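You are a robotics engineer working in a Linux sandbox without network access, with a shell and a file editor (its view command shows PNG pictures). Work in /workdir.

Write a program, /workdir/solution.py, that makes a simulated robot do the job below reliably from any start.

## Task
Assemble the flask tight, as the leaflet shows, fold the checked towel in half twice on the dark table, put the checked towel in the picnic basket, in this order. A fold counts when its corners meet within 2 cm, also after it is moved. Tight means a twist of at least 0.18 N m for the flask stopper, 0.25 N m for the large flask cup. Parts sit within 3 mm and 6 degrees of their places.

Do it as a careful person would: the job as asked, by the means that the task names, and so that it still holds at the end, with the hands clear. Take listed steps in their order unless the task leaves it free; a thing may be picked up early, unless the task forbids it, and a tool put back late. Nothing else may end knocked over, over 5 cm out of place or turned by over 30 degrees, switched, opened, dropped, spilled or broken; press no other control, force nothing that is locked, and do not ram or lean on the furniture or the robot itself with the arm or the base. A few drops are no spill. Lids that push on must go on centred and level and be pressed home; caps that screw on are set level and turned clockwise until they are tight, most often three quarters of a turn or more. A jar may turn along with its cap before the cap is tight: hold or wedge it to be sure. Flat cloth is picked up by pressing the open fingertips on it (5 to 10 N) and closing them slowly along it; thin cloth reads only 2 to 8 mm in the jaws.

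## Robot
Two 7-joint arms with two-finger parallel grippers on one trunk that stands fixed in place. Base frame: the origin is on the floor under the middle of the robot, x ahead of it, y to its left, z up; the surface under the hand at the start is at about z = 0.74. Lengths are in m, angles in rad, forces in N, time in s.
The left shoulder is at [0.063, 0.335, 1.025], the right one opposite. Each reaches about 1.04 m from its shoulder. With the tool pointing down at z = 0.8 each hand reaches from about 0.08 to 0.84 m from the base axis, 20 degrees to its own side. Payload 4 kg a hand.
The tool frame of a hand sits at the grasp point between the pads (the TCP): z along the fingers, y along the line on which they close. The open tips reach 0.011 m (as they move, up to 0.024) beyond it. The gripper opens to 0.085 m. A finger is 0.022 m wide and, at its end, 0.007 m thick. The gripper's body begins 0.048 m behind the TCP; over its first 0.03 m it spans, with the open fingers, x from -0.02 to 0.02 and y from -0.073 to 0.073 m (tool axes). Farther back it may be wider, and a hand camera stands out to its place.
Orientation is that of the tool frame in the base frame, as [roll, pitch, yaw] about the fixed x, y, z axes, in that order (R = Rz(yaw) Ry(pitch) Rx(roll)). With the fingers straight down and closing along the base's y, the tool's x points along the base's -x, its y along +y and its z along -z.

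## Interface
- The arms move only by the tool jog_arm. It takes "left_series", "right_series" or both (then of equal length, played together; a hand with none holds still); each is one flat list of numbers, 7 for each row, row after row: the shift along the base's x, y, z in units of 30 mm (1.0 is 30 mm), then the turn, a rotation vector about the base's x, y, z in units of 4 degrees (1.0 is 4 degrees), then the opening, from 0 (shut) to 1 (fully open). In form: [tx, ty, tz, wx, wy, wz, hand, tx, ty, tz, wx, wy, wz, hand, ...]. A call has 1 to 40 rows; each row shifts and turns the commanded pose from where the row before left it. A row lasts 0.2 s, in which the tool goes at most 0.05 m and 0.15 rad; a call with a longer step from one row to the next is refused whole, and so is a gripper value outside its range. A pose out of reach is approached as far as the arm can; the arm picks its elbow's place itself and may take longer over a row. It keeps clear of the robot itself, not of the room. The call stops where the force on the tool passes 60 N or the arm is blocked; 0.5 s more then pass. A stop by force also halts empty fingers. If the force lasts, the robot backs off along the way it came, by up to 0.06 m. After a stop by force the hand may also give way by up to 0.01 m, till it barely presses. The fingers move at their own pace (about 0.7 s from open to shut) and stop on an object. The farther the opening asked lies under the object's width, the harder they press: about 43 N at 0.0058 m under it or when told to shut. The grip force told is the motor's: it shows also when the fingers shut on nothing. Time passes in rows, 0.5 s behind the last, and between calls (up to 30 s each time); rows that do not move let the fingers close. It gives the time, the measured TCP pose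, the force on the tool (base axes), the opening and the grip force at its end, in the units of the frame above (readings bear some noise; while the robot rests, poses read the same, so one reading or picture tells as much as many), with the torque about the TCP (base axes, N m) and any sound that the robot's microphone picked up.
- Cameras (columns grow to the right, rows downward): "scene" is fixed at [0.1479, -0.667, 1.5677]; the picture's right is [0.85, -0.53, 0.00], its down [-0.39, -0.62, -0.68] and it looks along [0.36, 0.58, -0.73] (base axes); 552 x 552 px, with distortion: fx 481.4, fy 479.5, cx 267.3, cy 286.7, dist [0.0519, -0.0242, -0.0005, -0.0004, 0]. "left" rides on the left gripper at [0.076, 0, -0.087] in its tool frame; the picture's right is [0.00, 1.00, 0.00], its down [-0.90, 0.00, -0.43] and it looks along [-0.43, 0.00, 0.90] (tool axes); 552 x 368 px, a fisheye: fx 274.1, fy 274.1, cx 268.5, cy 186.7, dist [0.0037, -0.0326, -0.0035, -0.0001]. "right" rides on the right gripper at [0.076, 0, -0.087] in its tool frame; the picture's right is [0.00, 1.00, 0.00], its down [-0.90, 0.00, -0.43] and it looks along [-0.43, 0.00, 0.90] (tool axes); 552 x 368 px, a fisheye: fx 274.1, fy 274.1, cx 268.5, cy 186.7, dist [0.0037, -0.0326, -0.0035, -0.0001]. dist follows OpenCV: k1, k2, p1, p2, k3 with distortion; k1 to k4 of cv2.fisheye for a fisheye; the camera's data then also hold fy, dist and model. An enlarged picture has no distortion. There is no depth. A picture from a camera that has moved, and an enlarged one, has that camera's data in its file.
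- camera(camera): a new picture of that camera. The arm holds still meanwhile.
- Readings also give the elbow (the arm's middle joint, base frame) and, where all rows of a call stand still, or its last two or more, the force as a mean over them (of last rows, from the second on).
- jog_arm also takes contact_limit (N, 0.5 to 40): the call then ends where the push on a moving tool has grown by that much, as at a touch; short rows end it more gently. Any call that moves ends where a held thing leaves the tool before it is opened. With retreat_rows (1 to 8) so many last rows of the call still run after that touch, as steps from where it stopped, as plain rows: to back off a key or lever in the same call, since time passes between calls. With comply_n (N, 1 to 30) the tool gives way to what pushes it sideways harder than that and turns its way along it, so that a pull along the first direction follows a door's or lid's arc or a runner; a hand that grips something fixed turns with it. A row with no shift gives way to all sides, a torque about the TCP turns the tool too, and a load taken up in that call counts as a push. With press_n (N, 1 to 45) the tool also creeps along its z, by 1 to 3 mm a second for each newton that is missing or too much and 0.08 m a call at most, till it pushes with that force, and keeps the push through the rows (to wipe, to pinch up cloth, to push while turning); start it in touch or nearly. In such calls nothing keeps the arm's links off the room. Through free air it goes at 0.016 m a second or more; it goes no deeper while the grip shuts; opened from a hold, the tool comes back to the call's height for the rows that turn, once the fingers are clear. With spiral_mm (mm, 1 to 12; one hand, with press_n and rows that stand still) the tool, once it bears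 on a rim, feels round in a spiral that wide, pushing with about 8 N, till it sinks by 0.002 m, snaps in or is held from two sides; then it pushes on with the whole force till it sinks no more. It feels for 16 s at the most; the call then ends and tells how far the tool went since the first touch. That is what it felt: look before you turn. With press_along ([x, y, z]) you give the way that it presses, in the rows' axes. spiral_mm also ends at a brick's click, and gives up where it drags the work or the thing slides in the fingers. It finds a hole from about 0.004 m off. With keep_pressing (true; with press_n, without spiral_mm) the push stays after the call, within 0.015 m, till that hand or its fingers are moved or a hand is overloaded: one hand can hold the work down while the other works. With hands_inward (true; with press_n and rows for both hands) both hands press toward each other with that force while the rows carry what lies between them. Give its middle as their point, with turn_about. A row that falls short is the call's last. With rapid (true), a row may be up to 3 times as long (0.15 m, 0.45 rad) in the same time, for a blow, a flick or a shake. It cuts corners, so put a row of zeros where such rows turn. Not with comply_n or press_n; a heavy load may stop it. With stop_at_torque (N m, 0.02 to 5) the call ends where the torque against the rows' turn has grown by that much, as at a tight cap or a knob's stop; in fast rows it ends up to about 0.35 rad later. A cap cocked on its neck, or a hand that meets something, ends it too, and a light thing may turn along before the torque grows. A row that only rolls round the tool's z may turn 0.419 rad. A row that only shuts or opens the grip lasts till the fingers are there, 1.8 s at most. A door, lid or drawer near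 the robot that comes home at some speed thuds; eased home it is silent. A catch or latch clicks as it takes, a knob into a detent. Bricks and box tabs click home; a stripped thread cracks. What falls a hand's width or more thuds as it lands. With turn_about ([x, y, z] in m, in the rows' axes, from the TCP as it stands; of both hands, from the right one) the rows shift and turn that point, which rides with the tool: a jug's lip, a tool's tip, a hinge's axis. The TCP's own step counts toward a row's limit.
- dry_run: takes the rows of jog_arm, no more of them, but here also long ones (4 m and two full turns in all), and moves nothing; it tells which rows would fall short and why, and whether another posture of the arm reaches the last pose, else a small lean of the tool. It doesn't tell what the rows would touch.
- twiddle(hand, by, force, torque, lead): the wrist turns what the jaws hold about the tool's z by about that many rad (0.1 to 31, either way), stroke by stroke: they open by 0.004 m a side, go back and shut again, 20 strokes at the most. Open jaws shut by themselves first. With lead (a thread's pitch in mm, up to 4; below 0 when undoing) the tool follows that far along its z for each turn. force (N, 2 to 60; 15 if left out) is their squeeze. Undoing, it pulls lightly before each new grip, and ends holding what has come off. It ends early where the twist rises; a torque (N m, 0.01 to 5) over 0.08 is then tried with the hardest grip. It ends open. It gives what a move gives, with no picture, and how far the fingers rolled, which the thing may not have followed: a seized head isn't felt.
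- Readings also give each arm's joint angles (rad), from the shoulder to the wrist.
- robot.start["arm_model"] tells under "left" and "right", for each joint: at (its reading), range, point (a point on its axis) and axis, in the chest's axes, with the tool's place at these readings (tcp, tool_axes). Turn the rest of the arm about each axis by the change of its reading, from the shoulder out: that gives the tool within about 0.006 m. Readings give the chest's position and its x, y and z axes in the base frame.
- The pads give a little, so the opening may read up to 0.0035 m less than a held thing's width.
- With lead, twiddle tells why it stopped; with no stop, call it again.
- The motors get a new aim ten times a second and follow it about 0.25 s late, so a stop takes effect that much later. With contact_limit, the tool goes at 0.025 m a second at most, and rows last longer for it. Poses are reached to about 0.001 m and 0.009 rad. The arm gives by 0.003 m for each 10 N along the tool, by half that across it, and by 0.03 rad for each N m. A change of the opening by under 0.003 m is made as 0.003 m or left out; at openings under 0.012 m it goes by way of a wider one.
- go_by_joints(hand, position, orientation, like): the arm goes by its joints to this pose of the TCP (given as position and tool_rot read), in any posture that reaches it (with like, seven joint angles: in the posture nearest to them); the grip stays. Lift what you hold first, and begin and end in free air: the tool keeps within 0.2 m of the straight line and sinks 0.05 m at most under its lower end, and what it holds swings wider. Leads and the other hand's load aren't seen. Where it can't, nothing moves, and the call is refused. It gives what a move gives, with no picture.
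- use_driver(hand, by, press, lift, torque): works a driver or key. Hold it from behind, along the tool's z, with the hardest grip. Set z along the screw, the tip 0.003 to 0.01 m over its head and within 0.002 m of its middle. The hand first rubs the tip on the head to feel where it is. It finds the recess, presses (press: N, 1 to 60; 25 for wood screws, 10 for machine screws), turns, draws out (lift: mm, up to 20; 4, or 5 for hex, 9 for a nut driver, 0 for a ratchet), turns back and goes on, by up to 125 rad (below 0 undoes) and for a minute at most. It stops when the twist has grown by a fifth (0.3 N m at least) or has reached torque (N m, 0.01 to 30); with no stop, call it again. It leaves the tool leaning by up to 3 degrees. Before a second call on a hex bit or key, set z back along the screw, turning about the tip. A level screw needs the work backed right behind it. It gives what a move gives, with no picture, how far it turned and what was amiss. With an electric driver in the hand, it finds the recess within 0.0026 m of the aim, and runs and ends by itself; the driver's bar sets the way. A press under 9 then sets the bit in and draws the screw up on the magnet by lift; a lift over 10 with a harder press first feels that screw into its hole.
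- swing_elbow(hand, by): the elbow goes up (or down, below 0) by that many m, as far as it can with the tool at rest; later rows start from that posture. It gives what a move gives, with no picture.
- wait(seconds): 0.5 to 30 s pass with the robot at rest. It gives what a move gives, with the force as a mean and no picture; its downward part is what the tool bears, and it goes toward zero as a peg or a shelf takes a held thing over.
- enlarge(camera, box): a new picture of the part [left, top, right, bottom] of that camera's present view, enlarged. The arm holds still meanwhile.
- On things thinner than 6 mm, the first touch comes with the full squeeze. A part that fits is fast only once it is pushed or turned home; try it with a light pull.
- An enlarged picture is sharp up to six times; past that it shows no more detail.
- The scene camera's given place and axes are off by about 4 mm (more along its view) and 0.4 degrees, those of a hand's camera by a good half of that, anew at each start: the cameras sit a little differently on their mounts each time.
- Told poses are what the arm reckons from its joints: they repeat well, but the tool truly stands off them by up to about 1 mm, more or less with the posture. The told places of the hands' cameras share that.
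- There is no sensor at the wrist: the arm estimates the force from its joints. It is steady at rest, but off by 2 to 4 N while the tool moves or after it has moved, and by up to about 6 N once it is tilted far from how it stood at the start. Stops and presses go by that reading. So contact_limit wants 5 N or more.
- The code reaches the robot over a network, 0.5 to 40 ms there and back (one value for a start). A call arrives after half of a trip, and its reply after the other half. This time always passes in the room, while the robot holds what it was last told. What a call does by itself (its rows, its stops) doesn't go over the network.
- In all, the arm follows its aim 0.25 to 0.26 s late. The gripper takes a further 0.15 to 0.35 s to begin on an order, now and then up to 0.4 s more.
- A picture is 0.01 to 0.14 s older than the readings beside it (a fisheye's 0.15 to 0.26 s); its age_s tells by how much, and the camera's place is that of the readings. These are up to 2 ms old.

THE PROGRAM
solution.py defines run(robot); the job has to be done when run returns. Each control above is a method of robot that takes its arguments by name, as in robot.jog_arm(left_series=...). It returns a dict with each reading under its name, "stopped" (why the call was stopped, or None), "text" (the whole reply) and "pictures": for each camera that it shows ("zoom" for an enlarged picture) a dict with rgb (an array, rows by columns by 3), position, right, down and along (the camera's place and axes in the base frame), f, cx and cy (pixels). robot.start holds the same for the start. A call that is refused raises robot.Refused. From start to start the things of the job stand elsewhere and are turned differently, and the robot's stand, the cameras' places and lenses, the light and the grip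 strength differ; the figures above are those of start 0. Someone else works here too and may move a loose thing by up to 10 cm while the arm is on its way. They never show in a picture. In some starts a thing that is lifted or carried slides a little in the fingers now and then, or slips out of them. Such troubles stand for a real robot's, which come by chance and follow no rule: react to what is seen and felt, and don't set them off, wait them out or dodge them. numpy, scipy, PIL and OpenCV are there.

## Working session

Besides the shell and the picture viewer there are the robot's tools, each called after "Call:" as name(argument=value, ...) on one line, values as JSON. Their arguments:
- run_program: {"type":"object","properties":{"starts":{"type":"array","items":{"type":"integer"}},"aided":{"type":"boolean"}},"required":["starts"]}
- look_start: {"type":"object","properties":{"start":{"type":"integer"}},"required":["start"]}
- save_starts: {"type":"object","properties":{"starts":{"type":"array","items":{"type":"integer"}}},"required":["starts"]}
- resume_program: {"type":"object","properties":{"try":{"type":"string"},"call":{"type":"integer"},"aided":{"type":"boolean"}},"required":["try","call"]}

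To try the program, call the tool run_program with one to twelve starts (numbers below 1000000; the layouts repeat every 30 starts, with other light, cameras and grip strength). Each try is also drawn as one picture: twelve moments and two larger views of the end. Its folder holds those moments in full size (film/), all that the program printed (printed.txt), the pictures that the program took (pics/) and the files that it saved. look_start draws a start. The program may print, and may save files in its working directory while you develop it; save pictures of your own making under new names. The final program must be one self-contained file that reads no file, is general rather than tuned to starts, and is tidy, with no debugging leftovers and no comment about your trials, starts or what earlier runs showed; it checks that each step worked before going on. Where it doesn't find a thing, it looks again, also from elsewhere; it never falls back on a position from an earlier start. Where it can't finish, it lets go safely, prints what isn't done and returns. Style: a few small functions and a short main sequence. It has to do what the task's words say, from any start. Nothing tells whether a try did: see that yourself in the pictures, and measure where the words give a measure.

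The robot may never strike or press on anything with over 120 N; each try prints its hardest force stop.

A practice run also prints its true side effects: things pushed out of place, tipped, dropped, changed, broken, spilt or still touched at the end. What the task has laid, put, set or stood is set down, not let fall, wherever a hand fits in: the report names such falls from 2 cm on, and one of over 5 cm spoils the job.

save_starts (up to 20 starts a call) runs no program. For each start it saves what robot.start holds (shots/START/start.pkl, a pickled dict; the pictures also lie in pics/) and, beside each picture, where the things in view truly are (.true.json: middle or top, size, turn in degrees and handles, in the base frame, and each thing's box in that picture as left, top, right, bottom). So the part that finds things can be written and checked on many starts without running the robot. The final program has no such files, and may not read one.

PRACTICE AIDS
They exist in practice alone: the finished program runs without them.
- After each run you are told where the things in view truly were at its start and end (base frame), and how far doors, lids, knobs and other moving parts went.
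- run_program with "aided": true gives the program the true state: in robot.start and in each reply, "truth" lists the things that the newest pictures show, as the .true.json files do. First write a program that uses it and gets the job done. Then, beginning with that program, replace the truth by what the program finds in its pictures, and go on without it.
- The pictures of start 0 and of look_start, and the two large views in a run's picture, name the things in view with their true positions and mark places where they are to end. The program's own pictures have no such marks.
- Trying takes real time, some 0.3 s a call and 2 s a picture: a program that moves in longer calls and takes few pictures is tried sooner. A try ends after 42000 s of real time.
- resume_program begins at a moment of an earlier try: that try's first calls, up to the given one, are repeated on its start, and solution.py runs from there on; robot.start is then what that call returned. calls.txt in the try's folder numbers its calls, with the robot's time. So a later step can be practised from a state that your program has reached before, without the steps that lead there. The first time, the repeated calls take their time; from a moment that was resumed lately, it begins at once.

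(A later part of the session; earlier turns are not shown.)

View /workdir/runs/075_start89/film.png

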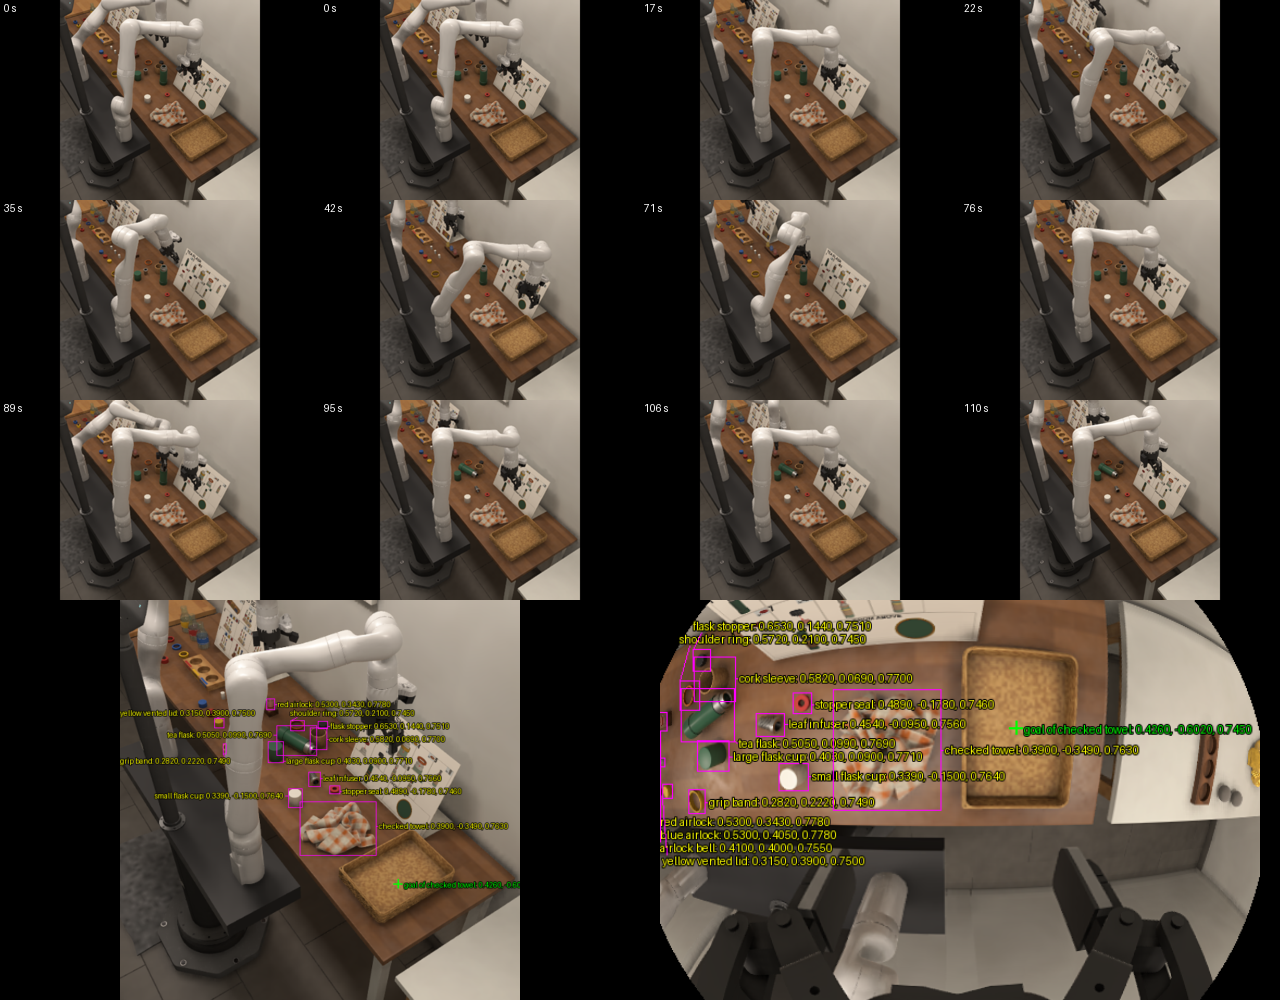

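```bash
cd /workdir && wc -l src/*.py && cat mk.sh && cat src/g_main.py
```

```text
  253 src/a_core.py
  236 src/b_see.py
  224 src/c_table.py
  451 src/d_flask.py
  341 src/e_cloth.py
  355 src/f_towel.py
   86 src/g_main.py
 1946 total
#!/bin/sh
cat src/*.py dev/dbg.py "$@" > solution.py && python3 -m py_compile solution.py


# ---------------------------------------------------------------- the job

def towel_zone(table, basket):
    """The stretch between the basket and the things on the left; the towel is struck from the clutter."""
    x, y = np.moveaxis(table.grid.xy, -1, 0)
    table.set_clutter(table.clutter & (y > basket[0][1] + 0.6))
    left = y[table.clutter & ~table.tall & (x < table.front + 0.33)].min(initial=9)
    middle = max(basket[0][1] + 0.385, min(0, left - 0.3))
    table.set_basket(basket)
    return Zone(min(table.front + 0.367, x[table.tall & (np.abs(y - middle) < 0.3)].min(initial=9) - 0.004), middle)


def park_flask(arms, table, zone):
    """Stand the flask well away from the zone, unless it is there already."""
    def distance(xy):
        return np.hypot(np.maximum(xy[..., 0] - zone.far, 0), np.maximum(xy[..., 1] - zone.y - 0.25, 0)).clip(0, 0.22)

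    flask = table.things[FLASK.name]
    if flask.tilt != 0 or distance(flask.xy) < 0.22:
        spots = table.spots(FLASK.name, flask.xy, 0)
        spots = spots[spots[:, 1] > zone.y]
        move(arms, table, FLASK.name, spots[np.argsort(-distance(spots), kind="stable")])


def make_room(arms, flask):
    """Survey the table anew and clear a zone on it for the towel; returns (table, zone)."""
    for _ in range(3):
        views = survey(arms)
        table, basket = Table(views), find_basket(views)
        pickle.dump(views, open("survey2.pkl", "wb"))
        if basket:
            table.parts[FLASK.name], table.things[FLASK.name] = flask.part, flask
            table.wipe(flask.xy, FLASK.radius)
            zone = towel_zone(table, basket)
            log("zone", zone, table.front, table.back, basket, "true", true_table(V["layout"])[1], LAYOUTS[V["layout"]]["table"], LAYOUTS[V["layout"]]["basket"])
            rest_both(arms, table)
            persist(arms, table, park_flask, zone)
            log("parked", table.things[FLASK.name].xy, arms[0].readings["clock"])
            rest_both(arms, table)
            pickle.dump((table, zone), open("table.pkl", "wb"))
            return table, zone
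    raise Failure("the basket is nowhere to be seen")


def fold_and_pack(arms, table, zone):
    """Fold the towel and lay it in the basket, beginning anew whenever a check fails."""
    dice = np.random.default_rng(0)
    for attempt in range(8):
        slack = 0.011 + 0.001 * attempt
        try:
            if attempt:
                fetch(arms, table, zone)
            pack(arms, table, fold_twice(arms, table, zone, dice, slack), slack + 0.02)
            return rest_both(arms, table)
        except Mishap as mishap:
            print(f"{mishap}; beginning the towel anew")
            log("REDO", mishap)
    raise Failure("the towel kept coming out askew")


def hands_off(arms):
    """Lower what a hand still holds till it touches something, let go, and draw the hand back."""
    for arm in arms:
        arm.resync()
        if arm.width == 0:
            arm.go(at(arm.aim, min(arm.aim[2] - TABLE, 0.03)), contact_limit=6)
        arm.grip(JAWS)
        arm.go(arm.aim - 0.1 * arm.axes[:, 2])


def run(robot):
    readings = dict(robot.start)
    arms = Arm(robot, "left", readings), Arm(robot, "right", readings)
    to_do = "assemble the flask, fold the towel, put it in the basket"
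    begin(arms)
    try:
        get_ready(arms)
        flask = assemble(arms)
        to_do = "fold the towel, put it in the basket"
        fold_and_pack(arms, *make_room(arms, flask))
    except (Failure, robot.Refused) as failure:
        log("FAILED", failure); show(arms[0], "end"); show(arms[1], "end")
        hands_off(arms)
        print(f"Not done: {to_do} ({failure}).")
```

```bash
cd /workdir && cat src/a_core.py src/c_table.py
```

```text
"""Assemble the tea flask, fold the checked towel twice and lay it in the picnic basket."""
from collections import namedtuple

import cv2
import numpy as np
from scipy import ndimage, optimize
from scipy.spatial.transform import Rotation

TABLE = 0.74                                # height of the table top
STAND = 0.16                                # how far the robot's own stand reaches ahead
JAWS = 0.085                                # widest opening
LENS = np.array([0.076, 0.0, -0.087])       # hand camera in the tool frame
PALM = 0.047                                # from the TCP back to the gripper's body
UPPER, FORE = 0.421, 0.314                  # lengths of upper arm and forearm
UP = np.array([0.0, 0.0, 1.0])
FLIP = np.diag([1.0, -1.0, -1.0])


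class Failure(Exception):
    """A step could not be done."""


class Mishap(Failure):
    """A step went wrong, but is worth another try."""


# ---------------------------------------------------------------- geometry

def at(xy, height):
    """The point that lies so high above the table."""
    return np.array([xy[0], xy[1], TABLE + height])


def heading(angle):
    return np.array([np.cos(angle), np.sin(angle)])


def bearing(vector):
    return np.arctan2(vector[1], vector[0])


def wrap(angle):
    return (angle + np.pi) % (2 * np.pi) - np.pi


def length(vector):
    return np.linalg.norm(vector, axis=-1)


def tool_axes(attitude):
    """Tool frame for (yaw, pitch, roll). At zero it points down with its camera on the +x side;
    pitch swings the fingertips toward the camera's side, roll swings them to the left of it."""
    yaw, pitch, roll = attitude
    return Rotation.from_euler("ZYX", [yaw, -pitch, roll]).as_matrix() @ FLIP


def tip_reach(width):
    """How far the fingertips stand beyond the TCP at this opening."""
    return np.sqrt(0.0575 ** 2 - (width / 2 - 0.0052) ** 2) - 0.0333


# ---------------------------------------------------------------- arms

class Arm:
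    """One arm with its gripper and camera; both arms share one dict of readings."""

    def __init__(self, robot, side, readings):
        self.robot, self.side, self.readings = robot, side, readings
        self.winding = -1 if side == "left" else 1
        self.shoulder = np.array([0.06, -0.33 * self.winding, 1.025])
        self.width = min(self.opening, JAWS)
        self.lens_error = np.zeros(3)
        self.load = self.wood = None
        self.lens = self.picture()
        self.lens_axes = {name: self.axes.T @ self.lens[name] for name in ("right", "down", "along")}
        self.resync()

    def read(self, name):
        return np.array(self.readings[f"{self.side}_{name}"])

    @property
    def position(self):
        return self.read("position")

    @property
    def axes(self):
        return Rotation.from_euler("xyz", self.read("tool_rot")).as_matrix()

    @property
    def opening(self):
        return float(self.read("opening"))

    def call(self, control, **arguments):
        reply = getattr(self.robot, control)(**arguments)
        self.readings.update(reply)
        return reply

    def resync(self):
        """Take the measured pose as the commanded one, with the yaw wound as the last joint is."""
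        yaw, pitch, roll = Rotation.from_matrix(self.axes @ FLIP).as_euler("ZYX")
        wrist = self.position - 0.31 * self.axes[:, 2]
        wound = bearing(wrist - self.read("elbow")) + self.winding * self.read("joint angles")[6]
        self.aim = self.position
        self.attitude = np.array([wound + wrap(yaw - wound), -pitch, roll])

    def posture(self, position, attitude, margin=0.0):
        """The joint angles for a pose with the elbow straight up, or None if it is too near or too far."""
        axes = tool_axes(attitude)
        span = position - 0.31 * axes[:, 2] - self.shoulder
        reach = length(span)
        if not 0.245 + margin < reach < 0.735 - margin:
            return None
        lean = np.arccos(span[2] / reach) - np.arccos((reach ** 2 + UPPER ** 2 - FORE ** 2) / (2 * UPPER * reach))
        bend = np.arccos((reach ** 2 - UPPER ** 2 - FORE ** 2) / (2 * UPPER * FORE))
        forearm = Rotation.from_euler("ZY", [bearing(span), lean + bend])
        roll, flex, spin = (forearm.inv() * Rotation.from_matrix(axes @ np.diag([-1, -1, 1]))).as_euler("ZYZ")
        if abs(roll) > np.pi / 2:
            roll, flex, spin = wrap(roll + np.pi), -flex, wrap(spin + np.pi)
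        return np.array([bearing(span) * self.winding, lean, 0, bend, -roll * self.winding, flex, -spin * self.winding])

    def reaches(self, position, attitude, margin=0.015):
        """Whether the arm gets to this pose with some play left in its joints."""
        joints = self.posture(position, attitude, margin)
        return joints is not None and abs(joints[5]) < 1.95 and abs(attitude[0] - joints[0] * self.winding) < 2.7

    def swing(self, position, attitude):
        """Go by the joints to a pose in free air, or just above it, ending with the elbow up; True if that worked."""
        for goal in (position + rise * UP for rise in (0, 0.02, 0.04) if self.reaches(position + rise * UP, attitude, 0)):
            try:
                reply = self.call("go_by_joints", hand=self.side, position=goal.tolist(), like=self.posture(goal, attitude).tolist(),
                                  orientation=Rotation.from_matrix(tool_axes(attitude)).as_euler("xyz").tolist())
            except self.robot.Refused:
                log("swing refused", goal, attitude)
                continue
            self.aim, self.attitude = goal, np.array(attitude)
            if reply["stopped"]:
                self.resync()
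            return not reply["stopped"]
        return False

    def rows(self, poses, widths=None):
        """Rows of jog_arm that lead through these (position, attitude) poses."""
        rows, here, axes = [], self.aim, tool_axes(self.attitude)
        for (position, attitude), width in zip(poses, widths or [self.width] * len(poses)):
            turned = tool_axes(attitude)
            turn = Rotation.from_matrix(turned @ axes.T).as_rotvec(degrees=True)
            rows += [*(position - here) / 0.03, *turn / 4, width / JAWS]
            here, axes = position, turned
        return [float(value) for value in rows]

    def line(self, position=None, attitude=None, step=0.04, count=None, start=None):
        """Evenly spaced poses from the present (or the given) pose to another."""
        here, held = start or (self.aim, self.attitude)
        position = here if position is None else np.asarray(position, float)
        attitude = held if attitude is None else np.asarray(attitude, float)
        count = count or int(max(length(position - here) / step, np.abs(attitude - held).sum() / 0.14)) + 1
        return [(here + (position - here) * k / count, held + (attitude - held) * k / count)
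                for k in range(1, count + 1)]

    def go(self, position=None, attitude=None, step=0.04, pause=0, **options):
        poses = self.line(position, attitude, step)
        return play({self: poses + poses[-1:] * pause}, **options)

    def grip(self, width):
        self.width = float(np.clip(width, 0, JAWS))
        return self.go()

    def settle(self, position, attitude):
        """Go to a pose and trim away what the joints' friction leaves over."""
        self.go(position, attitude, pause=1)
        for _ in range(4):
            miss = position - self.position
            lean = Rotation.from_matrix(tool_axes(attitude) @ self.axes.T).as_rotvec()
            if length(miss[:2]) < 0.0004 and length(lean[:2]) < 0.005:
                break
            row = [*0.7 * miss / 0.03, *0.5 * np.degrees(lean) / 4, self.width / JAWS]
            self.call("jog_arm", **{f"{self.side}_series": [float(value) for value in row]})

    def picture(self):
        return self.call("camera", camera=self.side)["pictures"][self.side]

    def close_up(self, centre, radius):
        """An enlarged picture of the level disc around this point."""
        camera = dict(self.lens, position=self.position + self.axes @ LENS,
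                      **{name: self.axes @ axis for name, axis in self.lens_axes.items()})
        outline = project(camera, centre + radius * SPOKES)
        box = np.clip([outline.min(0), outline.max(0)], 0, camera["rgb"].shape[1::-1]).ravel()
        return self.call("enlarge", camera=self.side, box=[int(v) for v in box])["pictures"]["zoom"]


def play(paths, **options):
    """Move one arm or both through their poses; True if all of them were reached."""
    count = max(map(len, paths.values()))
    paths = {arm: poses + poses[-1:] * (count - len(poses)) for arm, poses in paths.items()}
    for first in range(0, count, 40):
        part = {arm: poses[first:first + 40] for arm, poses in paths.items()}
        series = {f"{arm.side}_series": arm.rows(poses) for arm, poses in part.items()}
        reply = next(iter(paths)).call("jog_arm", **series, **options)
        arrived = not reply["stopped"] and "out of reach" not in reply["text"]
        for arm, poses in part.items():
            arm.aim, arm.attitude = poses[-1]
            if not arrived or "press_n" in options:
                arm.resync()
        if not arrived:
            return False
    return True


# ---------------------------------------------------------------- pictures

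SPOKES = np.array([[*heading(angle), 0] for angle in np.linspace(0, 2 * np.pi, 72, endpoint=False)])


def project(camera, points):
    """Pixel (column, row) of base-frame points."""
    offset = np.asarray(points) - camera["position"]
    x, y, z = (offset @ camera[name] for name in ("right", "down", "along"))
    if camera.get("model") == "fisheye":
        off_axis = np.hypot(x, y) + 1e-9
        angle = np.arctan2(off_axis, z)
        scale = angle * np.polyval([*camera["dist"][::-1], 1], angle ** 2) / off_axis
    else:
        scale = 1 / np.maximum(z, 1e-6)
    return np.stack([camera["cx"] + camera["f"] * x * scale,
                     camera["cy"] + camera.get("fy", camera["f"]) * y * scale], -1)


def sample(camera, points, image=None):
    """What the picture (or an image of the same view) shows at a 2-d array of points."""
    image = camera["rgb"] if image is None else image
    pixels = project(camera, points).astype(np.float32)
    return cv2.remap(image.astype(np.float32), pixels, None, cv2.INTER_LINEAR, borderMode=cv2.BORDER_REPLICATE)


def rim_contrast(camera, centre, radii):
    """For each radius, how strongly the colour changes across that circle, all the way round."""
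    polar = np.sqrt(sample(camera, centre + SPOKES[:, None] * radii[:, None]))
    return length(np.gradient(cv2.GaussianBlur(polar, (7, 1), 1.3), axis=1).mean(0))


def fit_rims(camera, guess, rims, span=0.006):
    """Centre of the level concentric rims near the guess, and how clear they are."""
    def contrast(shift, pitch):
        radii = np.arange(min(rims) - 0.0012, max(rims) + 0.0012, pitch)
        profile = rim_contrast(camera, guess + np.append(shift, 0) / 1000, radii)
        return sum(profile[np.abs(radii - rim) < 0.0007].max() for rim in rims)

    steps = np.arange(-span, span + 1e-6, 0.001) * 1000
    rough = max((np.array([x, y]) for x in steps for y in steps), key=lambda shift: contrast(shift, 0.0004))
    simplex = rough + [[0, 0], [0.5, 0], [0, 0.5]]
    best = optimize.minimize(lambda shift: -contrast(shift, 0.0001), rough, method="Nelder-Mead",
                             options={"initial_simplex": simplex, "xatol": 0.02, "fatol": 1e-3})
    return guess + np.append(best.x, 0) / 1000, -best.fun


# ---------------------------------------------------------------- the table

# tilt: from upright, or None if that is not known; toward: the bearing to which a tilted thing's top points
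Thing = namedtuple("Thing", "xy part tilt toward", defaults=(0, 0))
BASKET = (0.29, 0.205, 0.055)               # its length, width and height


def front_edge(views, about, ys):
    """Where the table's near edge runs, given roughly that and the ys of its bare cells."""
    grid = Grid((about - 0.03, np.percentile(ys, 20)), (about + 0.03, np.percentile(ys, 80)), 0.002)
    woodiness = np.median(blend(views, grid.level(0)) @ [1, 3, 0], 1)
    return grid.xy[np.argmax(np.gradient(ndimage.gaussian_filter1d(woodiness, 1))), 0, 0]


class Table:
    """What stands where: the top's edges, leaflets, low clutter, and loose things as upright cylinders."""

    def __init__(self, views):
        self.grid = grid = Grid((0.1, -1.1), (1.05, 0.95), 0.005)
        points, x = grid.level(0), grid.xy[..., 0]
        seen = np.array([in_view(view, points) for view in views])
        light, red, blue = np.moveaxis([tones(sample(view, points), wood_colour(view)) for view in views], -1, 0)
        wood = seen & (np.abs(light + 0.05) < 0.45) & (np.abs(red + 0.04) < 0.11) & (np.abs(blue - 0.04) < 0.12)
        grey = seen & (red < -0.17) & (blue > 0.12)
        self.bare = morph(wood.sum(0) > 0.25 * seen.sum(0), cv2.MORPH_OPEN, 1)
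        top = blobs(morph(self.bare, cv2.MORPH_OPEN, 3))[0]
        self.front, self.back = front_edge(views, np.percentile(x[top], 0.2), grid.xy[top][:, 1]), np.percentile(x[top], 99.8)
        self.top = hull(blobs(morph(self.bare, cv2.MORPH_OPEN, 1))[0])
        paper = (grey.sum(0) > 0.5 * seen.sum(0)) & ~self.bare & (x > self.front) & (x < self.back - 0.01)
        self.tall, self.walls, self.basket = np.zeros(grid.shape, bool), np.zeros(grid.shape, bool), None
        for sheet in blobs(morph(morph(paper, cv2.MORPH_CLOSE, 1), cv2.MORPH_OPEN, 3)):
            if sheet.sum() > 150 and x[sheet].max() > self.back - 0.1 and x[sheet].min() > self.front + 0.15:
                self.tall |= hull(sheet)
        self.to_tall, self.things = self.distances(self.tall), {}
        self.parts = {part.name: part for part in (FLASK, *PARTS)}
        edges = blend(views, Grid(grid.low, grid.xy[-1, -1] + 0.001, grid.pitch / 2).level(0.005), edginess)[::2, ::2, 0]
        busy = (edges > np.median(edges[top]) + 0.9) & (x > self.front + 0.015) & (x < self.back - 0.025)
        self.set_clutter(morph(ndimage.binary_fill_holes(busy), cv2.MORPH_ERODE, 1))

    def distances(self, mask):
        return ndimage.distance_transform_edt(~mask) * self.grid.pitch

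    def set_clutter(self, mask):
        self.clutter, self.to_clutter = mask, self.distances(mask | self.tall)

    def set_basket(self, basket):
        """Note where the basket stands; its walls count as clutter."""
        others, self.basket = self.clutter & ~self.walls, basket
        self.walls = self.in_basket(self.grid.xy) & ~self.in_basket(self.grid.xy, 0.012)
        self.set_clutter(others | self.walls)

    def in_basket(self, xy, inset=0.0):
        centre, angle = self.basket
        offsets = (xy - centre) @ np.transpose([heading(angle), heading(angle + np.pi / 2)])
        return np.all(np.abs(offsets) < np.divide(BASKET[:2], 2) - inset, -1)

    def wipe(self, xy, radius):
        """Strike a loose thing's own traces from the clutter."""
        away = length(self.grid.xy - xy)
        labels, _ = ndimage.label(self.clutter)
        for label in set(labels[away < radius]) - {0}:
            trace = labels == label
            self.set_clutter(self.clutter & ~(trace if away[trace].max() < radius + 0.06 else away < radius + 0.025))

    def holds(self, xy):
        """Whether a thing could stand at these places."""
        return ((self.grid.lookup(1.0 * self.top, xy) > 0.5) & (xy[..., 0] > self.front + 0.01) & (xy[..., 0] < self.back - 0.01)
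                & (self.grid.lookup(self.to_tall, xy) > 0.01))

    def apart(self, xy, but=()):
        """How far these places lie from the nearest loose thing's middle."""
        return np.min([np.ones(np.shape(xy)[:-1])] + [length(xy - thing.xy) for name, thing in self.things.items()
                                                      if name not in but], 0)

    def room(self, centres, radii, but=(), slack=0):
        """The least gap between these balls and everything that stands on the table, give or take the slack."""
        xy, height = centres[..., :2], centres[..., 2] - TABLE
        foot = xy - np.multiply.outer(height.clip(0, 0.29), [0.24, 0])        # leaflets lean back
        sides = [(self.grid.lookup(self.to_tall, foot), 0.29), (self.back + 0.03 - xy[..., 0], 9),
                 (self.grid.lookup(self.to_clutter, xy) - slack, 0.075)]
        sides += [(length(xy - thing.xy) - thing.part.radius - slack, thing.part.height)
                  for name, thing in self.things.items() if name not in but]
        gaps = [np.hypot(np.maximum(across, 0), np.maximum(height - top, 0)) for across, top in sides]
        return (np.min(gaps, 0) - radii).min(-1)

    def spots(self, name, near, apart):
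        """Free places for a loose thing, best first: so far from the others, and near this place."""
        xy = self.grid.xy[::3, ::3].reshape(-1, 2)
        xy = xy[(xy[:, 0] > self.front + 0.07) & (xy[:, 0] < self.back - 0.05) & self.holds(xy - [0, 0.1])
                & (self.grid.lookup(self.to_clutter, xy) > 0.055)]
        gap = self.apart(xy, [name])
        order = np.argsort(0.1 * length(xy - near) - np.minimum(gap, apart))
        return xy[order][gap[order] > 0.07]


def hand_balls(position, attitude, width, load=None):
    """Balls that cover the hand and its load."""
    pad = width / 2
    paired = [(0, pad + 0.004, 0.008, 0.012), (0, pad + 0.012, -0.018, 0.015), (0, 0.052, -0.058, 0.022),
              (0.076, 0.02, -0.1, 0.03)]
    balls = paired + [(x, -y, z, radius) for x, y, z, radius in paired]
    balls = np.array(balls + [(0, 0, -z, 0.045) for z in (0.1, 0.15, 0.2, 0.25, 0.31)])
    centres, radii = position + balls[:, :3] @ tool_axes(attitude).T, balls[:, 3]
    if load:
        radius = load.part.radius
        centres, radii = np.vstack([centres, position - UP * (load.hang - radius / 2)]), np.append(radii, radius)
    return centres, radii


def hand_room(table, poses, width, load=None, but=(), slack=0):
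    return min(table.room(*hand_balls(*pose, width, load), but, slack) for pose in poses)


def draw_in(arm, position, attitude):
    """The place nearest to this one, at its height, that the arm reaches in this attitude."""
    outward = np.append(heading(bearing(position - 0.31 * tool_axes(attitude)[:, 2] - arm.shoulder)), 0)
    for shift in sorted(np.arange(-0.3, 0.15, 0.01), key=abs):
        if arm.reaches(position + shift * outward, attitude, 0.008):
            return position + shift * outward
    return position


def travel(arm, table, position, attitude, pause=0):
    """Go up, across and down to a pose, clear of everything on the way; a load is kept as low as that allows."""
    def clear_height(place, held):
        def merit(height):
            pose = draw_in(arm, at(place, height), held), held
            return min(hand_room(table, [pose], arm.width, arm.load, slack=0.05 if arm.load else 0.1), 0.02)

        return max(np.arange(floor, max(floor + 0.01, 0.5), 0.02), key=lambda height: merit(height) - 0.001 * height)

    ends = arm.aim[2] - TABLE, position[2] - TABLE
    floor = max(min(ends), 0.05 + arm.load.hang) if arm.load else max(ends)
    across = [(arm.aim, arm.attitude)] + arm.line([*position[:2], arm.aim[2]], attitude, 0.035)
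    heights = ndimage.maximum_filter1d([clear_height(*pose) for pose in across], 3 if arm.load else 999)
    route = [(draw_in(arm, at(place, height), held), held) for (place, held), height in zip(across, heights)]
    poses = []
    for pose in route + [(position, attitude)]:
        poses += arm.line(*pose, step=0.036 if arm.load else 0.045, start=poses[-1] if poses else None)
    if not play({arm: poses + poses[-1:] * pause}):
        raise Mishap(f"the {arm.side} arm was stopped on its way")


def best_attitude(arm, table, poses_of, width, pitches=(0,), but=(), yaws=np.arange(-3.6, 3.6, 0.15)):
    """(room, attitude) in which the arm reaches all positions of poses_of(attitude) with the most room."""
    choices = []
    for pitch in pitches:
        for yaw in yaws:
            attitude = np.array([yaw, pitch, 0])
            poses = [(position, attitude) for position in poses_of(attitude)]
            if all(arm.reaches(*pose) for pose in poses):
                room = hand_room(table, poses, width, but=but)
                twist = abs(yaw - bearing(poses[0][0] - arm.shoulder))
                choices.append((min(room, 0.025) - 0.002 * twist - 0.03 * abs(pitch), room, attitude))
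    return max(choices, key=lambda choice: choice[0])[1:] if choices else (-1, None)


def rest_pose(arm):
    return np.array([0.42, 1.45 * arm.shoulder[1], 1.12]), np.array([0, 0.1, 0])


def elbow_astray(arm):
    return abs(arm.read("joint angles")[2]) > 0.3


def rest(arm, table):
    """Park the arm high up on its own side, with its elbow up."""
    if length(arm.aim - rest_pose(arm)[0]) > 0.001:
        travel(arm, table, *rest_pose(arm))
    if elbow_astray(arm):
        arm.swing(*rest_pose(arm))


def rest_both(arms, table):
    for arm in arms:
        rest(arm, table)


def get_ready(arms):
    """Bring both arms from any start to their resting places."""
    play({arm: arm.line([0.42, arm.aim[1], 1.15]) for arm in arms})
    for arm in arms:
        arm.swing(*rest_pose(arm))


def survey(arms):
    """Hand pictures of the whole table, in three rows."""
    views = []
    for x, pitch, order in [(0.64, 0.5, 1), (0.5, 0.35, -1), (0.43, -0.15, 1)]:
        for sideways in [(0.6, -0.2), (0.4, -0.4), (0.2, -0.6), (0.0, -0.75)][::order]:
            paths = {arm: arm.line([x, y, 1.08], (0, pitch, 0)) for arm, y in zip(arms, sideways)}
            play({arm: poses + poses[-1:] * 3 for arm, poses in paths.items()})
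            views += [arm.picture() for arm in arms]
    for index, arm in enumerate(arms):
        arm.wood = np.median([wood_colour(view) for view in views[index::2]], 0)
    return views


def find_basket(views):
    """The middle of the wicker basket and the bearing of its long side, or None."""
    grid = Grid((0.15, -1.15), (0.95, 0.15), 0.003)
    yellow = -blend(views, grid.level(BASKET[2]))[..., 1:].sum(-1)
    pieces = blobs(morph(cv2.GaussianBlur(yellow, (0, 0), 1.5) > 0.12, cv2.MORPH_OPEN, 8))
    if not pieces:
        return None

    def walls(pose, outset):
        ahead, left = heading(pose[2]), heading(pose[2] + np.pi / 2)
        corners = [pose[:2] + a * (BASKET[0] / 2 + outset) * ahead + b * (BASKET[1] / 2 + outset) * left
                   for a, b in ((1, 1), (1, -1), (-1, -1), (-1, 1), (1, 1))]
        return grid.lookup(yellow, np.linspace(corners[:-1], corners[1:], 40)[3:-3]).mean(0)

    def contrast(pose):
        return walls(pose, -0.005) - walls(pose, 0.005)

    box = grid.places(cv2.boxPoints(cv2.minAreaRect(cv2.findNonZero(pieces[0].astype(np.uint8)))))
    long = max(box[1] - box[0], box[2] - box[1], key=length)
    rough = np.append(box.mean(0), bearing(long * np.sign(long[0])))
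    pose = optimize.minimize(lambda pose: -contrast(pose).sum(), rough, method="Nelder-Mead", options={
        "initial_simplex": rough + np.vstack([np.zeros(3), np.diag([0.005, 0.005, 0.03])])}).x
    log("basket", rough, pose, contrast(pose))
    return (pose[:2], pose[2]) if np.sort(contrast(pose))[1] > 0.05 else None
```

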